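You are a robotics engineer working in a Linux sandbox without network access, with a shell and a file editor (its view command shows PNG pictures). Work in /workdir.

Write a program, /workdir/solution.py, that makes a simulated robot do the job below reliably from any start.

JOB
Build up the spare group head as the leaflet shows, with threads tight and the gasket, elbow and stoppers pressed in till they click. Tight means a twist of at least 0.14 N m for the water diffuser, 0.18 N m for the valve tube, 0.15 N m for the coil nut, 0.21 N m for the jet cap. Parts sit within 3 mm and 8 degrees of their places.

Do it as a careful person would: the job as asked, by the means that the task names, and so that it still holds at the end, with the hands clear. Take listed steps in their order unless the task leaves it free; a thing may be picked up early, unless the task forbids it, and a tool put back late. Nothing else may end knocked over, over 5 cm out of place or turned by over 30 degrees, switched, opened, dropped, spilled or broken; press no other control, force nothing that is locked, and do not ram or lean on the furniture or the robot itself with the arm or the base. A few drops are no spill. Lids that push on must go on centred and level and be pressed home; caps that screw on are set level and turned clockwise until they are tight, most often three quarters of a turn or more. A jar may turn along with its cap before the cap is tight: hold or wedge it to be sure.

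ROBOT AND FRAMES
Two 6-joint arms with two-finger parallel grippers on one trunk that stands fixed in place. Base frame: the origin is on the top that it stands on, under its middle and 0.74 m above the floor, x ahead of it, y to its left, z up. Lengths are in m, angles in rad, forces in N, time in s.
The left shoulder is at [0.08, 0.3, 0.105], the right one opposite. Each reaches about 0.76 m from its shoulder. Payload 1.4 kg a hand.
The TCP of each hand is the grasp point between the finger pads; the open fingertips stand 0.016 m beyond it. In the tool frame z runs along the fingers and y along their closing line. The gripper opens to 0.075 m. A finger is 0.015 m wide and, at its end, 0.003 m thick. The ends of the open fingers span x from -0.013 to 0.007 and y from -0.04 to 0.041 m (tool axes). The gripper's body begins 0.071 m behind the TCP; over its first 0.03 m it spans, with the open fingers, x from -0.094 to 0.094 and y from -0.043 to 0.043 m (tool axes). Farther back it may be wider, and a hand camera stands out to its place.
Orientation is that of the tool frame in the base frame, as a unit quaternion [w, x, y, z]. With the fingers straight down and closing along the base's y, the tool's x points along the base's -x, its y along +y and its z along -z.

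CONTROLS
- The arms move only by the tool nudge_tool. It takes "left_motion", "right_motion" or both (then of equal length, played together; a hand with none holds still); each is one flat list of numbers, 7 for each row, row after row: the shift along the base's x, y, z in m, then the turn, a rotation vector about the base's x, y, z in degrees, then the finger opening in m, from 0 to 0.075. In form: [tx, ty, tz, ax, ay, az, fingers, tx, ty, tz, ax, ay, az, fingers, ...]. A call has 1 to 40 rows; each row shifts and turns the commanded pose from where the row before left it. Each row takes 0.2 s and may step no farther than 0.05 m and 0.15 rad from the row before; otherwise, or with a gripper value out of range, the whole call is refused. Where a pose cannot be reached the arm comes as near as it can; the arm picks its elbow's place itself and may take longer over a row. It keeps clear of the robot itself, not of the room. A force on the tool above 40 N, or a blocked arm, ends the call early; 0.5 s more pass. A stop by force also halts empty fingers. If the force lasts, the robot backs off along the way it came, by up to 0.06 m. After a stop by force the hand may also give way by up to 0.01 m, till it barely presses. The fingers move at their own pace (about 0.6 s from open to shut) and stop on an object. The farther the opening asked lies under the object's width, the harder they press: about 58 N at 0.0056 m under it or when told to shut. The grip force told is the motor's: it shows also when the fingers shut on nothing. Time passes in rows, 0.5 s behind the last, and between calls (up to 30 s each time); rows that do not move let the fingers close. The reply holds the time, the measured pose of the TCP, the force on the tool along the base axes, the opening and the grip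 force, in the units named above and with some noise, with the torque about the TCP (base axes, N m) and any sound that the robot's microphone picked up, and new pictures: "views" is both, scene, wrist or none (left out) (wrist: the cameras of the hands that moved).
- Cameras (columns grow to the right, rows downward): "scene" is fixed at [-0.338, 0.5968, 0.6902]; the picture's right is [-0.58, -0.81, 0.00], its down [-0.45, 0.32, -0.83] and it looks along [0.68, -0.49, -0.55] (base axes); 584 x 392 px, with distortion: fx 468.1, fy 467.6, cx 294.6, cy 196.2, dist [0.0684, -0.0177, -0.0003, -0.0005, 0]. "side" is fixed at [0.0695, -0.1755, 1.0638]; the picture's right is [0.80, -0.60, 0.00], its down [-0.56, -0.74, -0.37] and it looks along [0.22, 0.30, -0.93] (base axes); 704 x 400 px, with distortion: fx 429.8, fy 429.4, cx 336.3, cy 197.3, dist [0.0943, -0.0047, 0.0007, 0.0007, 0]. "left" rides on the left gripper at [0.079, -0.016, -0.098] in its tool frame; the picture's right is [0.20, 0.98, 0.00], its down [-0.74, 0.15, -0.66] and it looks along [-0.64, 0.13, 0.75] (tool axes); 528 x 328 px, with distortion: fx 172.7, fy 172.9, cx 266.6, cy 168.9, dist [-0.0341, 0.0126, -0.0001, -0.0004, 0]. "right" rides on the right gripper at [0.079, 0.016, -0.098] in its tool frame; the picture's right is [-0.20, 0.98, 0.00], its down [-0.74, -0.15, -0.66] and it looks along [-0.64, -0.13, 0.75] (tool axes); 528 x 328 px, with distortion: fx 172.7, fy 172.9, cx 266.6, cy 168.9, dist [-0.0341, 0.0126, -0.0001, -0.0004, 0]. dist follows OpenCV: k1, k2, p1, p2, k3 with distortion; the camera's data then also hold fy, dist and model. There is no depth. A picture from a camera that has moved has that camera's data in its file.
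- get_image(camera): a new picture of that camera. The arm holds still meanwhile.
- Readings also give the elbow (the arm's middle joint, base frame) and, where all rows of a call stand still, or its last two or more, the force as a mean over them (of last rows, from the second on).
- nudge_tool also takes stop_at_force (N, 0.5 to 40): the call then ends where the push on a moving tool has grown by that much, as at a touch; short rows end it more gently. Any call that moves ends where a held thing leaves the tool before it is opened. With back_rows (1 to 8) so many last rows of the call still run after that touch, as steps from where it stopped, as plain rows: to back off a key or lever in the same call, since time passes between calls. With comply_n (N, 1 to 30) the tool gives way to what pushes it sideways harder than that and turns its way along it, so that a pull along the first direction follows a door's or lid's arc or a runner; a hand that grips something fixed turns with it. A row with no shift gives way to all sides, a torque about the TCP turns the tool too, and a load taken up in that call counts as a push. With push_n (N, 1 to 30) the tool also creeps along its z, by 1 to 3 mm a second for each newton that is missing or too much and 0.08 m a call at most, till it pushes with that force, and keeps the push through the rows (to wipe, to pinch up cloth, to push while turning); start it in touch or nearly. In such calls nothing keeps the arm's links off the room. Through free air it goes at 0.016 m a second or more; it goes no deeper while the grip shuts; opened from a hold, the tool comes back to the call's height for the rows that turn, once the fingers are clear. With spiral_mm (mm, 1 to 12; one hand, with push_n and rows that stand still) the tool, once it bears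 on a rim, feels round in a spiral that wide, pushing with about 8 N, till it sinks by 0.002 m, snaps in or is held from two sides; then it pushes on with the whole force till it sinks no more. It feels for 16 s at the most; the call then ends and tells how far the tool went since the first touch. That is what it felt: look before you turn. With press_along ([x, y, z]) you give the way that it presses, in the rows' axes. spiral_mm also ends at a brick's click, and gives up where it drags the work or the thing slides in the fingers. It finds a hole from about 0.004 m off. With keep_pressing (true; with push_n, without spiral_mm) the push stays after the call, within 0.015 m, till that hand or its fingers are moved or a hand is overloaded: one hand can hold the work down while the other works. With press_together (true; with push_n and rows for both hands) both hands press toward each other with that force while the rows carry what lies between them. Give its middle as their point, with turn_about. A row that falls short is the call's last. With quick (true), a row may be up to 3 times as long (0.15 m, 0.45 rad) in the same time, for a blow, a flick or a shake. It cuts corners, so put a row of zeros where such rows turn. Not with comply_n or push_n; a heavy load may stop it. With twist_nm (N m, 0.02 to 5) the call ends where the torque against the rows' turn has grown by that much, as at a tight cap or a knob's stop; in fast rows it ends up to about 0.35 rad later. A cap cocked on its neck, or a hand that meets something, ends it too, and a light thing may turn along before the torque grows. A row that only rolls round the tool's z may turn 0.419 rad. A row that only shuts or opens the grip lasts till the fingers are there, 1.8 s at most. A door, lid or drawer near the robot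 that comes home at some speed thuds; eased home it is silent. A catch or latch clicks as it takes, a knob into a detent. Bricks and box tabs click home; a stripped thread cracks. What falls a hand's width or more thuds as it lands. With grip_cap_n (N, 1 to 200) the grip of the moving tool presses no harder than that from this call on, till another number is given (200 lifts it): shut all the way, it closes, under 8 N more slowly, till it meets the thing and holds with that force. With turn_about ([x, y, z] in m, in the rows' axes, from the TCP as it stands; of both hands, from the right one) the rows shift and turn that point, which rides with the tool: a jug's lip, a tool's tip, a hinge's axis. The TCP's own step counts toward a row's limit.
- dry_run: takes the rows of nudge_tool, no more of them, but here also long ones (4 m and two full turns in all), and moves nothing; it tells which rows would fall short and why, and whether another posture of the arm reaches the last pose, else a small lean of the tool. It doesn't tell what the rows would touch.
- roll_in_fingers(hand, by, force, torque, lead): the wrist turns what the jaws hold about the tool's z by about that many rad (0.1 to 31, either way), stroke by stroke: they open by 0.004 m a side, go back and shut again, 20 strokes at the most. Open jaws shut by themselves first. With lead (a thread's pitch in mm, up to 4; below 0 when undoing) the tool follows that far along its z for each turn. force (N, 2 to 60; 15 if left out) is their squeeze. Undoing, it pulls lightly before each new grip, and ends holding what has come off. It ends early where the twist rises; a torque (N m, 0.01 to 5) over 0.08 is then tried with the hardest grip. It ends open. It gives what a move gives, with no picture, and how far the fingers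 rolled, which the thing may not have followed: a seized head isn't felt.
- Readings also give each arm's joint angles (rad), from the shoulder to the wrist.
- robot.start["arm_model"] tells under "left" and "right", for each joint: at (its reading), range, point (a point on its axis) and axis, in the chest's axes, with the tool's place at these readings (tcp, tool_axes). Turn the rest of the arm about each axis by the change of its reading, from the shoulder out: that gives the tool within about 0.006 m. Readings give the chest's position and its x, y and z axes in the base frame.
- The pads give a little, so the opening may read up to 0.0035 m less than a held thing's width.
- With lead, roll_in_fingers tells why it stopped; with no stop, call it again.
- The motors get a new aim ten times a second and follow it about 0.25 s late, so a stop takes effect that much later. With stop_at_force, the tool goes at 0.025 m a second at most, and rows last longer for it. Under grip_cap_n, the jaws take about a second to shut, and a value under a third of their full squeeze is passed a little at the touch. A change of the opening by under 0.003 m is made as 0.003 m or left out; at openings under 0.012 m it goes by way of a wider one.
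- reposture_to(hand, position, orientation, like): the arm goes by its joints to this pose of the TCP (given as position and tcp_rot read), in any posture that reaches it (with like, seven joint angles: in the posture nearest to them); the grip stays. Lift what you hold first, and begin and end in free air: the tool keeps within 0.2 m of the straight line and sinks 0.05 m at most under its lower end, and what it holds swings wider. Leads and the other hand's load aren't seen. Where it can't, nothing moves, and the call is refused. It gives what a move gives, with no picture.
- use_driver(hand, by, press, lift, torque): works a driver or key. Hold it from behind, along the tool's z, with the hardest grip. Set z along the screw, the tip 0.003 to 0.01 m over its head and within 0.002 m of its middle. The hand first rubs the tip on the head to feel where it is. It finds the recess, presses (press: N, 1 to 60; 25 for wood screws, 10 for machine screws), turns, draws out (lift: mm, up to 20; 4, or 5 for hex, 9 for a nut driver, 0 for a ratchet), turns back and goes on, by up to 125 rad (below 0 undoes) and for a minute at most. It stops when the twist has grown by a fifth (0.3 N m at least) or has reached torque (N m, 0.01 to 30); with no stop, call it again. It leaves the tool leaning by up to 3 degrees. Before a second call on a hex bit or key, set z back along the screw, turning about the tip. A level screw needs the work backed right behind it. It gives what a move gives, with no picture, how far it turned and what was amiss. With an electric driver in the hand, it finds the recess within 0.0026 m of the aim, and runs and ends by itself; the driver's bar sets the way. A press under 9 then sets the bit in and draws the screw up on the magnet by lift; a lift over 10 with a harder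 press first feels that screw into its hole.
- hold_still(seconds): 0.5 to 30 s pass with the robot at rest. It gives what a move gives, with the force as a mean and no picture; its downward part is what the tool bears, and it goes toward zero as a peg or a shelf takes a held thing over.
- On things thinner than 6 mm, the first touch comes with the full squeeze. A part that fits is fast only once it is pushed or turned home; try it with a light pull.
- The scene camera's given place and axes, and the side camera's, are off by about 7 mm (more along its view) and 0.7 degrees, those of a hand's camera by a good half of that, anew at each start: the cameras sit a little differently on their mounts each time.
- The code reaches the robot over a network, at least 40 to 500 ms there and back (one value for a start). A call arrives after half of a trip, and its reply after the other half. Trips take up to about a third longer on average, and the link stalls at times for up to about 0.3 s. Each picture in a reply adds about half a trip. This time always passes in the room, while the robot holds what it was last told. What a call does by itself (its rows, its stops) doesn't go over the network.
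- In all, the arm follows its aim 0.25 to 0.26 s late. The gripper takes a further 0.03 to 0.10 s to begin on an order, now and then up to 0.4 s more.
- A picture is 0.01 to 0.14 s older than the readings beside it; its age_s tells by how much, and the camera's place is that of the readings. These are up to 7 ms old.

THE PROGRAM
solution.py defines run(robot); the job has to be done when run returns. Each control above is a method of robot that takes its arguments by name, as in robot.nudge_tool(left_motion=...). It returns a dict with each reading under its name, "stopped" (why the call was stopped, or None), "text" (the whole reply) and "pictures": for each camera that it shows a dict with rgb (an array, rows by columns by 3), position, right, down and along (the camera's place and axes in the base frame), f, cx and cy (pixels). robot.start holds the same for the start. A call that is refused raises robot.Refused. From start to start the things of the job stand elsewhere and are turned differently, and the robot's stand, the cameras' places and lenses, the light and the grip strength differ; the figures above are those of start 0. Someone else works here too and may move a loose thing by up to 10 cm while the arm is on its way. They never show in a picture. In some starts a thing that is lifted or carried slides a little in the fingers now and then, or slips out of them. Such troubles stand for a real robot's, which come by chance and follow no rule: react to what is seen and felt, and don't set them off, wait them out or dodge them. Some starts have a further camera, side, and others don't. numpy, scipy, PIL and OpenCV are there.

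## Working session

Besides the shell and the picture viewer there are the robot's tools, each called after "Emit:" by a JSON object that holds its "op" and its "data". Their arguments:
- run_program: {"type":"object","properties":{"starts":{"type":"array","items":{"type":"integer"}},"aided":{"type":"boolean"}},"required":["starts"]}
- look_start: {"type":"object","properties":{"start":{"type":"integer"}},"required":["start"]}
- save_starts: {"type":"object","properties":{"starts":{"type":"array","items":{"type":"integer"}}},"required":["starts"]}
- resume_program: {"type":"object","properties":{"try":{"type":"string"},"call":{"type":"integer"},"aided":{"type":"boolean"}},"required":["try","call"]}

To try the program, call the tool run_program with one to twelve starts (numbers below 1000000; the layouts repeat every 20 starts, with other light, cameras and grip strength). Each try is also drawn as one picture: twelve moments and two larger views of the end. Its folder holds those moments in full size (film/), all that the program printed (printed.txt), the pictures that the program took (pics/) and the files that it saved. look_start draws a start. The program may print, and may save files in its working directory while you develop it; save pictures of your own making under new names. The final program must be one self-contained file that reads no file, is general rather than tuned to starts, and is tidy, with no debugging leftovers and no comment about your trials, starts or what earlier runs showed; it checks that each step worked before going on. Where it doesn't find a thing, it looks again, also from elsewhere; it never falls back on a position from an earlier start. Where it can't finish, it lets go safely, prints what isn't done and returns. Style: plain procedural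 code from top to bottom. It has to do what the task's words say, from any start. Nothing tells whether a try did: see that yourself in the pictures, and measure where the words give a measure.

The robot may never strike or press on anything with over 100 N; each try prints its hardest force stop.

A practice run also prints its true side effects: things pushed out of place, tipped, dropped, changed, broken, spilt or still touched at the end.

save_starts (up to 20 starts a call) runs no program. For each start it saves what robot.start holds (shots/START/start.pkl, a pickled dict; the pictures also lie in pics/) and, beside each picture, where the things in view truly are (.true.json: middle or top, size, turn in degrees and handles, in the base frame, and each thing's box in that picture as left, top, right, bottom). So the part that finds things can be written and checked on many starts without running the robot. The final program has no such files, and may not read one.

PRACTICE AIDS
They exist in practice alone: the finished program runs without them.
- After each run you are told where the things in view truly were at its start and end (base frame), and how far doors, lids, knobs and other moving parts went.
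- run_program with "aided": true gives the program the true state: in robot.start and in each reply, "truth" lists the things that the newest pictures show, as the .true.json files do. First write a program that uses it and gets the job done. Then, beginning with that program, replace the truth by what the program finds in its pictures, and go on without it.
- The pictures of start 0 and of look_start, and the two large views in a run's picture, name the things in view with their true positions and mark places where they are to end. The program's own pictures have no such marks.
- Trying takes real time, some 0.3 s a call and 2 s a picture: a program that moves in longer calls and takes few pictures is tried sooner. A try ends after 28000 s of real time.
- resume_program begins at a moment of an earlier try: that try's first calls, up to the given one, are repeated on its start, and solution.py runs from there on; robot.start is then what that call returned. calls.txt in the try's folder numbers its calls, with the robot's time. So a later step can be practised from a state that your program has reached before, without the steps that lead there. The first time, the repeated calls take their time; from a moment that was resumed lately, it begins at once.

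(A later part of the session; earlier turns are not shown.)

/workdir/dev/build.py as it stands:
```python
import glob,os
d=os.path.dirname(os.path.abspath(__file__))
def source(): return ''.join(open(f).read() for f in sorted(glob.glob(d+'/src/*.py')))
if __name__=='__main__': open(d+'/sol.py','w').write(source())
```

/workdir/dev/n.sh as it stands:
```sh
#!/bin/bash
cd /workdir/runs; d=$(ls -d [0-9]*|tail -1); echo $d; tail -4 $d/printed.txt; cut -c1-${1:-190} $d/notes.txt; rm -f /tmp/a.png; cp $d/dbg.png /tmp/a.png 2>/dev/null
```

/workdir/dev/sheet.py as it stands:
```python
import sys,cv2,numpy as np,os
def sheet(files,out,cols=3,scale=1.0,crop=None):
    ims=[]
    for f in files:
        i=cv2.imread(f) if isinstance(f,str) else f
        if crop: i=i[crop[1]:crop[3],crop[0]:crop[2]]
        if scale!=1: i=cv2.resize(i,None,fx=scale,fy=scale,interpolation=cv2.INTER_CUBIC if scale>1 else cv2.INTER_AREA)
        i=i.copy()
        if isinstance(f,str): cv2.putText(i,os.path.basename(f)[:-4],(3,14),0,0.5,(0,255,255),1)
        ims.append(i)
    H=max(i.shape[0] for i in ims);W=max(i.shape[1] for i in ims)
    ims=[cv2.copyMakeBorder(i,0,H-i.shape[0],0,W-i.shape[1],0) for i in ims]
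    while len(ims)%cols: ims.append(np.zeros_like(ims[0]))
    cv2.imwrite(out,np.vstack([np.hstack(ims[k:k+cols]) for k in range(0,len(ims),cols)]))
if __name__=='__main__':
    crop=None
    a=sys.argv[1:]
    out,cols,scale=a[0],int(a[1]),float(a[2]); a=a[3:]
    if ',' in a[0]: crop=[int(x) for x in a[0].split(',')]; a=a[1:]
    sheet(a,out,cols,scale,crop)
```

```bash
/workdir/dev/n.sh 170 | grep -v "  pick"
```

```text
023_start0
jet strainer cost 1.5 lean 0
  low m0.29 n66 err [ 0.2 -3.4  0.1] yaw -0 tilt 0.1/0
  gripped 319 15.4 14.5
  held m0.48 n33 err [ 0.6 -4.1 -0. ] yaw -1 tilt 1.1/0
  held m0.34 n34 err [2.2 0.3 0.8] yaw -1 tilt 1.2/1
  held m0.33 n35 err [ 2.4  1.2 -0.2] yaw -1 tilt 1.1/1
over 331 <64.6 0.2 z65-87 y160 t2>
  low 332 [-0.1 -1.1 19.7] lag 1.0 [0.8 0.9 1. ] <64.8 1.2 z62-85 y161 t2>
  low 333 [-0.1 -1.3 18.1] lag 2.3 [-0.8 -1.5 -1.1] <64.8 1.2 z61-84 y161 t2>
  low 334 [-0.4  1.2 16.5] lag 3.8 [-0.6  0.1 -0.4] <64.3 -0.7 z60-82 y161 t2>
  low 335 [-0.5  0.1 12.4] lag 2.7 [-0.4 -0.1 -0.8] <65.5 -0.1 z55-78 y161 t2>
  low 336 [-0.1  0.  11.7] lag 5.0 [0.5 2.1 4.7] <65.5 -0.1 z55-78 y161 t2>
  low 337 [ 0.7  0.5 11.2] lag 7.5 [-0.5  1.6  3.6] <65.2 -1.0 z55-77 y161 t1>
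  low 338 [ 0.2  0.6 10.6] lag 9.9 [0.2 1.3 4.8] <65.2 -1.0 z54-77 y162 t2>
  low 339 [ 0.4  0.7 10.6] lag 12.8 [0.7 1.  3.6] <65.2 -1.0 z54-77 y161 t3>
gap 10.601080401695143 339
open <64.6 0.2 z48-70 y162 t0>
left 341 <64.6 0.2 z48-70 y162 t0>
copper ring cost 0.2 lean 0
  low m0.53 n131 err [ 1.2 -2.4 -0.1] yaw -0 tilt 0.1/0
  gripped 359 28.7 13.3
  held m0.61 n104 err [ 1.4 -2.7 -0.6] yaw -1 tilt 1.0/1
  held m0.49 n107 err [1.2 0.8 0.4] yaw -0 tilt 0.3/0
  held m0.50 n106 err [0.9 1.2 1.3] yaw -2 tilt 0.6/1
over 373 <65.2 -1.0 z68-70 y91 t0>
  low 374 [ 0.7  0.1 18.7] lag -0.3 [-0.3 -0.6 -0.5] <64.3 -0.7 z67-69 y92 t0>
  low 375 [ 1.   0.1 18.5] lag 1.5 [0.7 1.  0.4] <64.3 -0.7 z66-69 y92 t0>
  low 376 [ 0.2 -0.7 16.5] lag 1.5 [ 0.2  0.8 -0.4] <64.6 0.2 z64-66 y91 t0>
  low 377 [-0.9  0.  16.1] lag 3.1 [ 1.1 -0.1 -0.7] <64.6 0.2 z64-66 y91 t0>
  low 378 [-0.   2.  15.1] lag 4.1 [ 0.4 -1.4 -0.2] <63.0 -1.4 z63-66 y91 t1>
  low 379 [ 0.6 -1.2 11.9] lag 3.0 [ 0.2  0.5 -0.6] <64.6 0.2 z60-62 y91 t0>
  low 380 [0.4 0.1 9.9] lag 3.0 [ 1.1  0.8 -0.4] <64.3 -0.7 z58-60 y91 t0>
  low 381 [0.5 0.2 9.4] lag 4.5 [ 0.1 -0.1  0.9] <64.3 -0.7 z57-59 y91 t0>
  low 382 [-0.1 -0.6  6.7] lag 3.8 [ 0.   2.2 -0.5] <64.6 0.2 z54-57 y93 t1>
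  low 383 [-0.9 -0.3  4.3] lag 3.4 [0.6 0.3 1. ] <64.6 0.2 z52-54 y93 t1>
  low 384 [-0.4 -0.3  3.8] lag 4.9 [-0.3 -0.6 -0.5] <64.6 0.2 z51-54 y93 t1>
  low 385 [-0.4  0.7  1.5] lag 4.6 [1.2 1.9 1.7] <64.3 -0.7 z49-51 y92 t1>
  low 386 [0.5 0.2 1.3] lag 5.8 [-0.4  0.4  2.1] <64.3 -0.7 z49-51 y92 t0>
gap 1.4729685462118027 386
open <64.3 -0.7 z48-50 y92 t0>
left 388 <64.3 -0.7 z48-50 y92 t0>
jet cap cost 2.8 lean 10
  low m0.42 n179 err [-0.2 -4.4 -0.1] yaw -2 tilt 0.2/0
  gripped 408 28.400000000000002 13.3
  held m0.41 n96 err [ 0.6 -4.5 -0.1] yaw -1 tilt 2.1/2
  held m0.42 n97 err [ 2.3 -0.5  2.7] yaw -0 tilt 0.6/3
  held m0.43 n99 err [1.4 0.7 1.3] yaw 0 tilt 1.4/1
over 421 <65.2 -1.0 z69-97 y20 t3>
  low 422 [ 0.3  0.5 21.7] lag 0.7 [ 0.1  0.3 -1.3] <65.2 -1.0 z66-94 y20 t3>
  low 423 [-0.7 -1.5 16.8] lag -1.2 [-0.5 -0.9 -0.7] <66.5 -0.3 z62-90 y20 t3>
  low 424 [ 0.4  0.1 16.6] lag 1.5 [ 0.5  0.1 -0.5] <64.3 -0.7 z62-90 y20 t3>
  low 425 [-0.4  0.7 13.7] lag 1.6 [-0.5 -0.5 -1.5] <64.3 -0.7 z59-87 y20 t3>
  low 426 [ 1.1 -0.5 10.5] lag 1.4 [-0.4 -0.9 -1. ] <64.3 -0.7 z56-83 y20 t3>
  low 427 [ 0.8 -1.3  9.9] lag 3.8 [-0.6  0.5  0.7] <63.9 1.5 z54-84 y20 t5>
  low 428 [-0.3 -0.9  9.8] lag 6.7 [1.  0.1 5.6] <63.9 1.5 z54-84 y20 t5>
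gap 9.870098164874577 428
open <63.6 0.5 z54-80 y20 t0>
stroke 436 [214.4  35.4  68.9] 28.0 [0.15, 0.06, 0.04] <63.6 0.5 z54-80 y-100 t0>
stroke 444 [214.   35.6  69.3] 28.0 [-0.02, 0.14, 0.01] <63.6 0.5 z53-79 y141 t0>
stroke 449 [214.3  35.5  69.2] 28.0 [0.74, 0.11, 0.06] <63.6 0.5 z53-79 y22 t0>
stroke 457 [215.8  36.2  69.3] 27.799999999999997 [0.47, -0.01, 0.05] <63.6 0.5 z52-79 y-97 t0>
stroke 463 [215.4  35.8  69.6] 28.0 [-0.15, 0.26, 0.05] <63.6 0.5 z52-78 y144 t0>
stroke 471 [216.3  35.5  71. ] 27.799999999999997 [0.2, 0.06, 0.06] <63.6 0.5 z51-78 y25 t0>
stroke 479 [214.8  35.7  69.4] 28.0 [0.84, 0.21, 0.05] <63.6 0.5 z51-77 y-94 t0>
stroke 484 [213.8  35.2  68.8] 28.0 [0.39, 0.34, 0.05] <63.6 0.5 z50-77 y147 t0>
stroke 492 [215.9  35.3  68.8] 28.0 [0.51, 0.06, 0.08] <63.6 0.5 z50-76 y28 t0>
  #499 nudge_tool: stopped in row 3 (right hand): the torque grew by the amount asked; the commanded pose is now the measured one
stroke 499 [216.2  36.   70.3] 28.0 [0.01, -0.18, -0.06] <63.6 0.5 z50-76 y20 t0>
felt -0.11 <63.6 0.5 z50-76 y20 t0>
felt 0.10 <63.6 0.5 z50-76 y20 t0>
felt 0.22 <63.6 0.5 z50-76 y19 t0>
felt 0.31 <63.6 0.5 z50-76 y18 t0>
felt 0.41 <63.6 0.5 z50-76 y17 t0>
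felt 0.49 <63.6 0.5 z50-76 y16 t0>
DONE 524 <63.6 0.5 z50-76 y16 t0>
valve seal cost 0.0 lean 0
  low m0.64 n114 err [ 1.4  3.8 -0.3] yaw -0 tilt 0.1/0
  gripped 545 27.0 6.8
  held m0.36 n86 err [2.6 2.3 0.3] yaw -1 tilt 0.1/0
  held m0.48 n85 err [ 1.7 -0.4 -0.5] yaw -0 tilt 0.1/1
  held m0.49 n85 err [ 2.7  0.6 -0.8] yaw 0 tilt 0.7/1
over 559 <8.0 -1.2 z61-65 y1 t1>
  low 560 [-0.2 -0.1  8.4] lag 1.3 [ 0.8 -0.5 -0.1] <8.9 -1.5 z58-62 y1 t1>
  low 561 [-0.6  1.   6.1] lag 1.0 [ 0.3 -1.7  0.9] <8.7 -2.5 z56-60 y1 t1>
  low 562 [-1.2 -0.2  5.8] lag 2.7 [ 0.4 -0.2  0.2] <8.9 -1.5 z55-60 y1 t2>
  low 563 [ 0.  -0.1  3.7] lag 2.5 [-0.8 -0.8  0.9] <8.9 -1.5 z49-62 y4 t14>
  low 564 [ 0.6 -0.7  3.1] lag 3.9 [ 0.9 -0.6  2.1] <8.2 -0.3 z48-62 y5 t16>
  low 565 [-0.3 -1.3  2.7] lag 5.6 [ 0.5 -1.5  4.1] <8.2 -0.3 z48-62 y5 t16>
  low 566 [ 0.9 -0.3  2.5] lag 7.4 [ 0.2 -1.9  4.3] <8.2 -0.3 z48-62 y5 t16>
gap 2.7056858881944663 566
open <8.2 -0.3 z48-62 y5 t16>
left 568 <8.2 -0.3 z48-62 y5 t16>
valve plunger cost 10.4 lean 10
  low m0.38 n58 err [2.  2.  0.3] yaw -0 tilt 0.1/0
  gripped 582 9.799999999999999 13.3
  held m0.20 n21 err [3.3 1.4 0.1] yaw -0 tilt 0.6/1
  held m0.41 n22 err [ 1.  -0.7 -0.2] yaw -1 tilt 0.3/1
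  held m0.41 n22 err [1.2 0.4 0.6] yaw -0 tilt 0.7/1
over 596 <8.0 -1.2 z59-88 y-179 t1>
  low 597 [-0.1  0.  17.7] lag -0.5 [ 0.3 -0.5  0. ] <8.0 -1.2 z57-85 y-180 t1>
  low 598 [ 0.8 -0.4 16.2] lag 1.0 [ 0.7 -0.1  0.2] <7.3 -0.0 z56-84 y-180 t1>
  low 599 [ 0.3 -0.2 13.2] lag 0.9 [ 0.7 -0.6  0. ] <8.0 -1.2 z53-81 y-180 t1>
  low 600 [ 0.1 -0.3 10.4] lag 1.1 [-0.5  0.1 -0.3] <8.2 -0.3 z50-78 y-180 t1>
  low 601 [-0.4 -0.4  8.2] lag 2.0 [0.  0.4 1.3] <8.2 -0.3 z48-76 y-180 t1>
  low 602 [ 0.1 -0.3  8. ] lag 4.8 [ 0.4 -1.2  2.9] <8.2 -0.3 z48-76 y-180 t1>
  low 603 [ 0.3 -0.7  8.1] lag 7.8 [ 0.1 -1.2  4. ] <7.3 -0.0 z48-76 y-179 t1>
gap 8.044900648394432 603
open <7.3 -0.0 z48-76 y-179 t0>
left 605 <7.3 -0.0 z48-76 y-179 t0>
```

View /tmp/a.png

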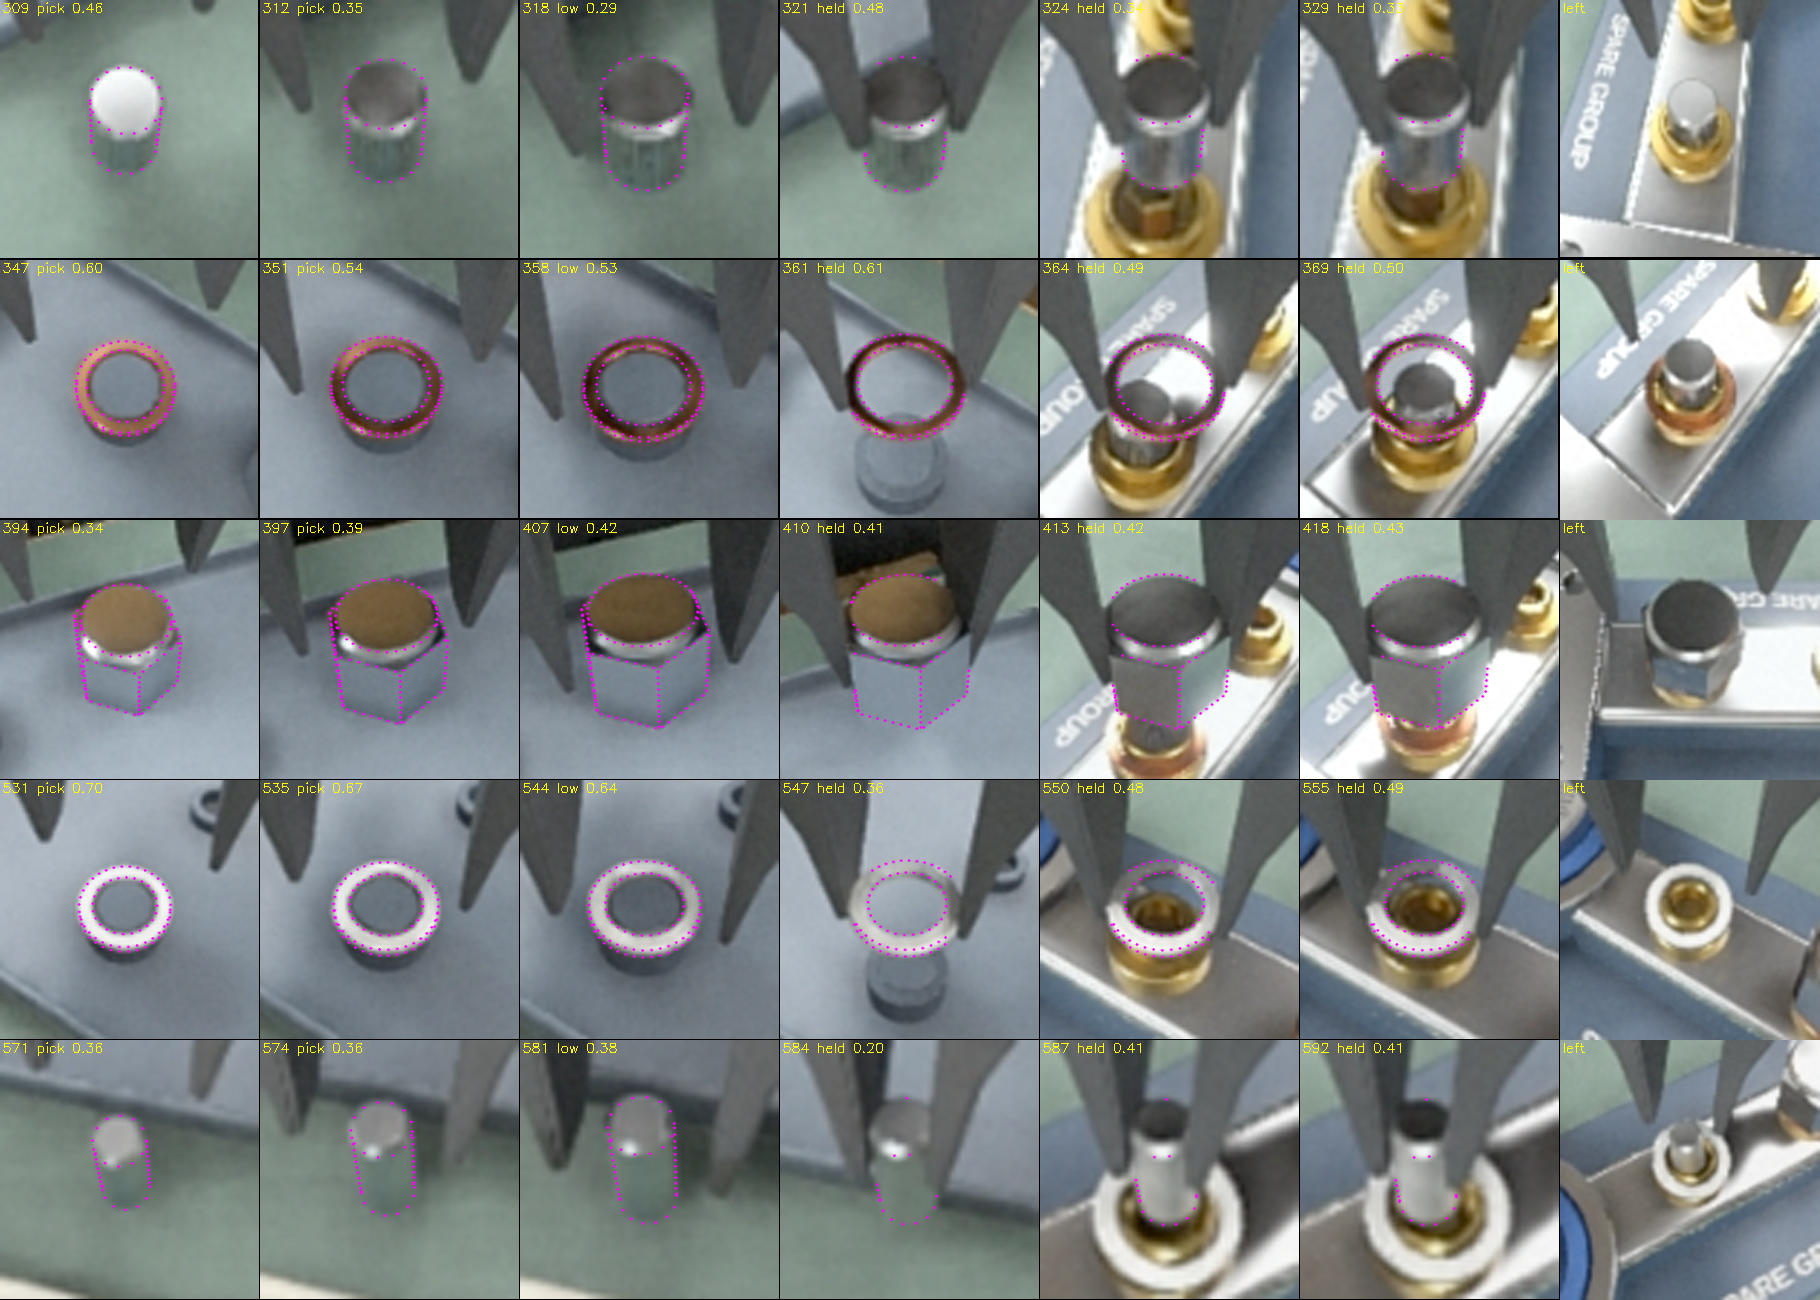

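```bash
cd /workdir; ls; ls dev dev/src; wc -l dev/src/*.py dev/tools.py; cat dev/src/a_geometry.py dev/src/b_things.py
```

```text
dev
pics
runs
shots
solution.py
start0
dev:
__pycache__
ba.py
ba3.pkl
bigba.py
build.py
cal.py
crops.py
devlib.py
fing.pkl
fing.py
fing2.py
kin.py
m1.py
m2.pkl
m2.py
m3.py
m4.py
m5.pkl
m5.py
n.sh
sheet.py
src
t1.py
t10.py
t2.py
t3.py
t4.py
t5.py
t6.py
t7.py
t8.py
t9.py
tools.py
vis.py

dev/src:
a_geometry.py
b_things.py
c_arms.py
d_pictures.py
e_room.py
g_handling.py
  171 dev/src/a_geometry.py
   72 dev/src/b_things.py
  176 dev/src/c_arms.py
  243 dev/src/d_pictures.py
  121 dev/src/e_room.py
  156 dev/src/g_handling.py
  127 dev/tools.py
 1066 total
"""Builds up the spare group head with two arms.

Lengths are in mm and angles in degrees, except in twists (mm, rad) and in the
calls to the robot. Poses are 4 x 4 matrices.
"""
import itertools
from types import SimpleNamespace

import cv2
import numpy as np
from numpy.linalg import inv, norm
from scipy.spatial.transform import Rotation

job = SimpleNamespace()


class Trouble(Exception):
    """A step did not work."""


# ---------------------------------------------------------------- geometry

def rotation(vector):
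    return cv2.Rodrigues(np.array(vector, float))[0]


def frame(axes, place):
    pose = np.eye(4)
    pose[:3, :3], pose[:3, 3] = axes, place
    return pose


def at(x=0, y=0, z=0, yaw=0):
    return frame(rotation([0, 0, np.radians(yaw)]), [x, y, z])


def twist(six):
    return frame(rotation(six[3:]), six[:3])


def untwist(pose):
    return np.r_[pose[:3, 3], Rotation.from_matrix(pose[:3, :3]).as_rotvec()]


def carry_twist(pose):
    """The matrix that takes a twist in the pose's frame to the outer frame."""
    axes = pose[:3, :3]
    return np.block([[axes, np.cross(pose[:3, 3], axes.T).T], [np.zeros((3, 3)), axes]])


def moved(pose, points):
    return np.asarray(points, float) @ pose[:3, :3].T + pose[:3, 3]


def wrap(angle, period=360):
    return (angle + period / 2) % period - period / 2


def bearing(vector):
    return np.degrees(np.arctan2(vector[1], vector[0]))


def yaw_of(pose):
    return bearing(pose[:2, 1]) - 90


def tilt_of(pose):
    return np.degrees(np.arccos(np.clip(pose[2, 2], -1, 1)))


def posture(place, heading, lean=0):
    """A tool pose: fingers down, camera looking along heading, tips leaning that way."""
    return at(*place, heading) @ twist([0, 0, 0, 0, np.radians(180 - lean), 0])


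def spread(*sigmas):
    """The covariance of a twist, from standard deviations in mm and degrees."""
    return np.diag(np.r_[sigmas[:3], np.radians(sigmas[3:])] ** 2)


def grid(*axes):
    return np.array(list(itertools.product(*axes)), float)


# ---------------------------------------------------------------- solids
# A shape is a list of upright solids. "edges" names those that are looked for
# in pictures: top, bottom, sides and the rim of the hole.

def disc(radius, low, high, edges="tbs", hole=0, x=0, y=0):
    return SimpleNamespace(middle=np.array([x, y], float), radius=radius, corners=None,
                           low=low, high=high, edges=edges, hole=hole)


def prism(corners, low, high, edges="tbs", hole=0):
    corners = np.array(corners, float)
    middle = corners.mean(0)
    return SimpleNamespace(middle=middle, radius=norm(corners - middle, axis=1).max(), corners=corners,
                           low=low, high=high, edges=edges, hole=hole)


def box(x0, x1, y0, y1, low, high, edges="tbs", hole=0):
    return prism([[x0, y0], [x1, y0], [x1, y1], [x0, y1]], low, high, edges, hole)


def hexagon(flats, low, high, edges="tbs"):
    angle = np.radians(30 + 60 * np.arange(6))
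    return prism(flats / 3 ** 0.5 * np.c_[np.cos(angle), np.sin(angle)], low, high, edges)


def circle(middle, radius, z, step):
    """Points on a level circle, each with its direction along the circle."""
    angle = np.linspace(0, 2 * np.pi, max(8, round(2 * np.pi * radius / step)), endpoint=False)
    cos, sin = np.cos(angle), np.sin(angle)
    return np.c_[middle[0] + radius * cos, middle[1] + radius * sin, z + 0 * cos, -sin, cos, 0 * cos]


def line(start, end, step):
    start, span = np.array(start, float), np.subtract(end, start)
    count = max(1, round(norm(span) / step))
    share = (np.arange(count)[:, None] + 0.5) / count
    return np.c_[start + share * span, np.tile(span / norm(span), (count, 1))]


def solid_edges(solid, eye, step):
    pieces, corners = [], solid.corners
    for letter, z in (("t", solid.high), ("b", solid.low)):
        if letter in solid.edges and corners is None:
            pieces.append(circle(solid.middle, solid.radius, z, step))
        elif letter in solid.edges:
            pieces += [line([*a, z], [*b, z], step) for a, b in zip(np.roll(corners, 1, 0), corners)]
    if "s" in solid.edges:
        if corners is None:
            away = eye[:2] - solid.middle
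            angle = np.radians(bearing(away)) + np.array([1, -1]) * np.arccos(min(1, solid.radius / norm(away)))
            corners = solid.middle + solid.radius * np.c_[np.cos(angle), np.sin(angle)]
        pieces += [line([*corner, solid.low], [*corner, solid.high], step) for corner in corners]
    if "h" in solid.edges:
        pieces.append(circle(solid.middle, solid.hole, solid.high, step))
    return pieces


def round_span(start, rays, radius):
    square, lead = (rays ** 2).sum(1) + 1e-12, rays @ start
    room = lead ** 2 - square * (start @ start - radius ** 2)
    root = np.sqrt(np.maximum(room, 0))
    return np.where(room > 0, (-lead - root) / square, np.inf), np.where(room > 0, (root - lead) / square, -np.inf)


def hidden(shape, eye, points, grow=-0.2):
    """Which of the points the shape hides from the eye."""
    rays = points - eye + 1e-9
    result = np.zeros(len(points), bool)
    for solid in shape:
        low, high = (solid.low - grow - eye[2]) / rays[:, 2], (solid.high + grow - eye[2]) / rays[:, 2]
        enter, leave = np.maximum(np.minimum(low, high), 0), np.maximum(low, high)
        if solid.corners is None:
            first, last = round_span(eye[:2] - solid.middle, rays[:, :2], solid.radius + grow)
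        else:
            sides = solid.corners - np.roll(solid.corners, 1, 0)
            normals = np.c_[sides[:, 1], -sides[:, 0]] / norm(sides, axis=1)[:, None]
            speed = rays[:, :2] @ normals.T + 1e-12
            meet = (((solid.corners - eye[:2]) * normals).sum(1) + grow) / speed
            first, last = np.where(speed < 0, meet, -np.inf).max(1), np.where(speed > 0, meet, np.inf).min(1)
        enter, leave = np.maximum(enter, first), np.minimum(leave, last)
        if solid.hole:
            first, last = round_span(eye[:2] - solid.middle, rays[:, :2], solid.hole - grow)
            enter = np.where((first <= enter) & (enter < last), last, enter)
        result |= (enter < leave) & (enter < 1)
    return result


# ---------------------------------------------------------------- the things

FINGER_EDGES = [([6.81, 3.54, 8.71], [7.24, 7.61, -15.58]), ([7.24, 7.61, -15.58], [7.25, 22.5, -51.9]),
                ([-6.63, -0.51, 7.3], [-46.63, 2.01, -36.04])]
FINGER_HULLS = [[[7, 0, 10], [7, 3.3, 10], [0, 0, 15], [-7, -0.5, 7.4], [-7, 3, 7.4], [7, 7.6, -16], [7, 0, -16]],
                [[7, 0, -16], [7, 7.6, -16], [-7, -0.5, 7.4], [-7, 3, 7.4], [7, 27, -62], [7, 28, -75], [7, 0, -75],
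                 [-47, 1, -36], [-89, 2, -67], [-59, 24, -67]]]
GRIPPER_HULL = grid([-93, 9], [-62, 62], [-65, -145])
TIP = 16


def rounded_box(half_x, half_y, corner):
    angles = np.radians([0, 45, 90])
    quarter = np.c_[half_x - corner + corner * np.cos(angles), half_y - corner + corner * np.sin(angles)]
    return np.vstack([quarter, quarter[::-1] * [-1, 1], -quarter, quarter[::-1] * [1, -1]])


BOWL, VALVE, JET, BLOCK = -72.3, 7.7, 64.2, 109.8
FLOOR = 6
ROBOT = [disc(55, 0, 500, "", 0, 10), disc(48, 0, 160, "", 0, 60, 300), disc(48, 0, 160, "", 0, 60, -300)]
TRAY = [prism(rounded_box(93.8, 113.9, 10), 0, 15.3, "t")]
HEAD = [box(-125, 125, -58, 58, 0, 8.7), disc(45.7, 41, 47.5, "tsh", 37, BOWL), disc(44, 9, 41, "", 0, BOWL),
        box(-30, 96.6, -20, 20, 9, 40, ""), box(96.6, 122.8, -48.5, 48.5, 9, 43.9, "t"),
        disc(5.5, 43.8, 43.9, "t", 0, BLOCK, 32.5), disc(5.5, 43.8, 43.9, "t", 0, BLOCK, -32.5),
        disc(25.1, 41, 44.4, "t", 0, BOWL), disc(3.5, 44.4, 54.3, "ts", 0, BOWL),
        disc(13.8, 40, 48.3, "tbs", 0, VALVE), disc(8.3, 48.3, 56, "tsh", 6.5, VALVE),
        disc(14.8, 40, 48.3, "tbs", 0, JET), disc(10.1, 48.3, 54, "tsh", 9.1, JET)]
SHAPES = {
    "water diffuser": [disc(14.6, 0, 12, "tbsh", 4.4)],
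    "shower cup": [disc(27.8, 1.5, 20, "ts"), disc(30, 0, 1.5, "b")],
    "blue gasket": [disc(36.5, 0, 8, "tbh", 29)],
    "flow jet": [hexagon(10.3, 8, 22), disc(3.9, 0, 8, "bs")],
    "jet strainer": [disc(7.8, 0, 22)],
    "copper ring": [disc(14.9, 0, 2, "tbh", 11.7)],
    "jet cap": [hexagon(29, 0, 22), disc(13.3, 22, 26, "ts")],
    "valve seal": [disc(14.1, 0, 3, "tbh", 9.9)],
    "valve plunger": [disc(5.4, 0, 28)],
    "valve tube": [hexagon(25, 0, 11), disc(8, 11, 44.5), disc(4.9, 44.5, 56, "ts"), disc(3.9, 56, 69, "ts")],
    "solenoid coil": [box(-17, 17, -17.8, 17.8, 0, 36, "tbsh", 8.3)],
    "coil washer": [disc(11.9, 0, 2, "tbh", 5.6)],
    "coil nut": [disc(12.1, 0, 10, "tbsh", 5.3)],
    "drain elbow": [disc(8.3, 0, 21), box(-4, 4, 8, 21.5, 12, 19, "t")],
    "red stopper": [disc(8.4, 7, 20), disc(4.7, 0, 7, "bs")]}




def step(x, y, z, entry, width, hold, depth, turn=None, squeeze=15, keyed=False, torque=0, press=None, aside=0, drop=0):
    """How a part goes on. It ends with its foot at x, y, z on the head and first meets its seat at the height entry.
    The fingers take it where it is width wide, hold above its foot and depth behind their tips, at any heading or at
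    multiples of turn."""
    return SimpleNamespace(seat=at(x, y, z), entry=entry, width=width, hold=hold, depth=depth, turn=turn,
                           squeeze=squeeze, keyed=keyed, torque=torque, press=press, aside=aside, drop=drop)


LEAFLET = [
    ("water diffuser", step(BOWL, 0, 44.4, 54.5, 29.2, 7, 5.5, torque=0.14)),
    ("shower cup", step(BOWL, 0, 40, 56.5, 56, 13, 7, squeeze=8)),
    ("blue gasket", step(BOWL, 0, 41, 60, 7.5, 6.5, 2.5, squeeze=8, press=62, aside=32.8, drop=15.5)),
    ("flow jet", step(JET, 0, 40, 54, 10.3, 18.5, 4, turn=60)),
    ("jet strainer", step(JET, 0, 46, 62, 15.6, 17, 5)),
    ("copper ring", step(JET, 0, 48.3, 68, 29.8, 1, 3.5, squeeze=10)),
    ("jet cap", step(JET, 0, 50.3, 68, 29, 13, 9, turn=60, torque=0.21)),
    ("valve seal", step(VALVE, 0, 48.3, 56, 28.2, 1.5, 3.5, squeeze=8)),
    ("valve plunger", step(VALVE, 0, 44, 56, 10.8, 23, 6)),
    ("valve tube", step(VALVE, 0, 51, 72, 25, 7, 5, turn=60, torque=0.18)),
    ("solenoid coil", step(VALVE, 0, 62, 120, 35, 29, 8, turn=90, squeeze=20, keyed=True)),
    ("coil washer", step(VALVE, 0, 98, 120, 23.8, 1, 3.5, squeeze=10)),
    ("coil nut", step(VALVE, 0, 100, 120, 24.2, 6, 4.5, torque=0.15)),
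    ("drain elbow", step(VALVE, 0, 110, 120, 16.6, 13, 8, turn=180, keyed=True, press=0)),
    ("red stopper", step(BLOCK, 32.5, 37, 44, 16.8, 15, 6, press=0)),
    ("red stopper", step(BLOCK, -32.5, 37, 44, 16.8, 15, 6, press=0))]
```

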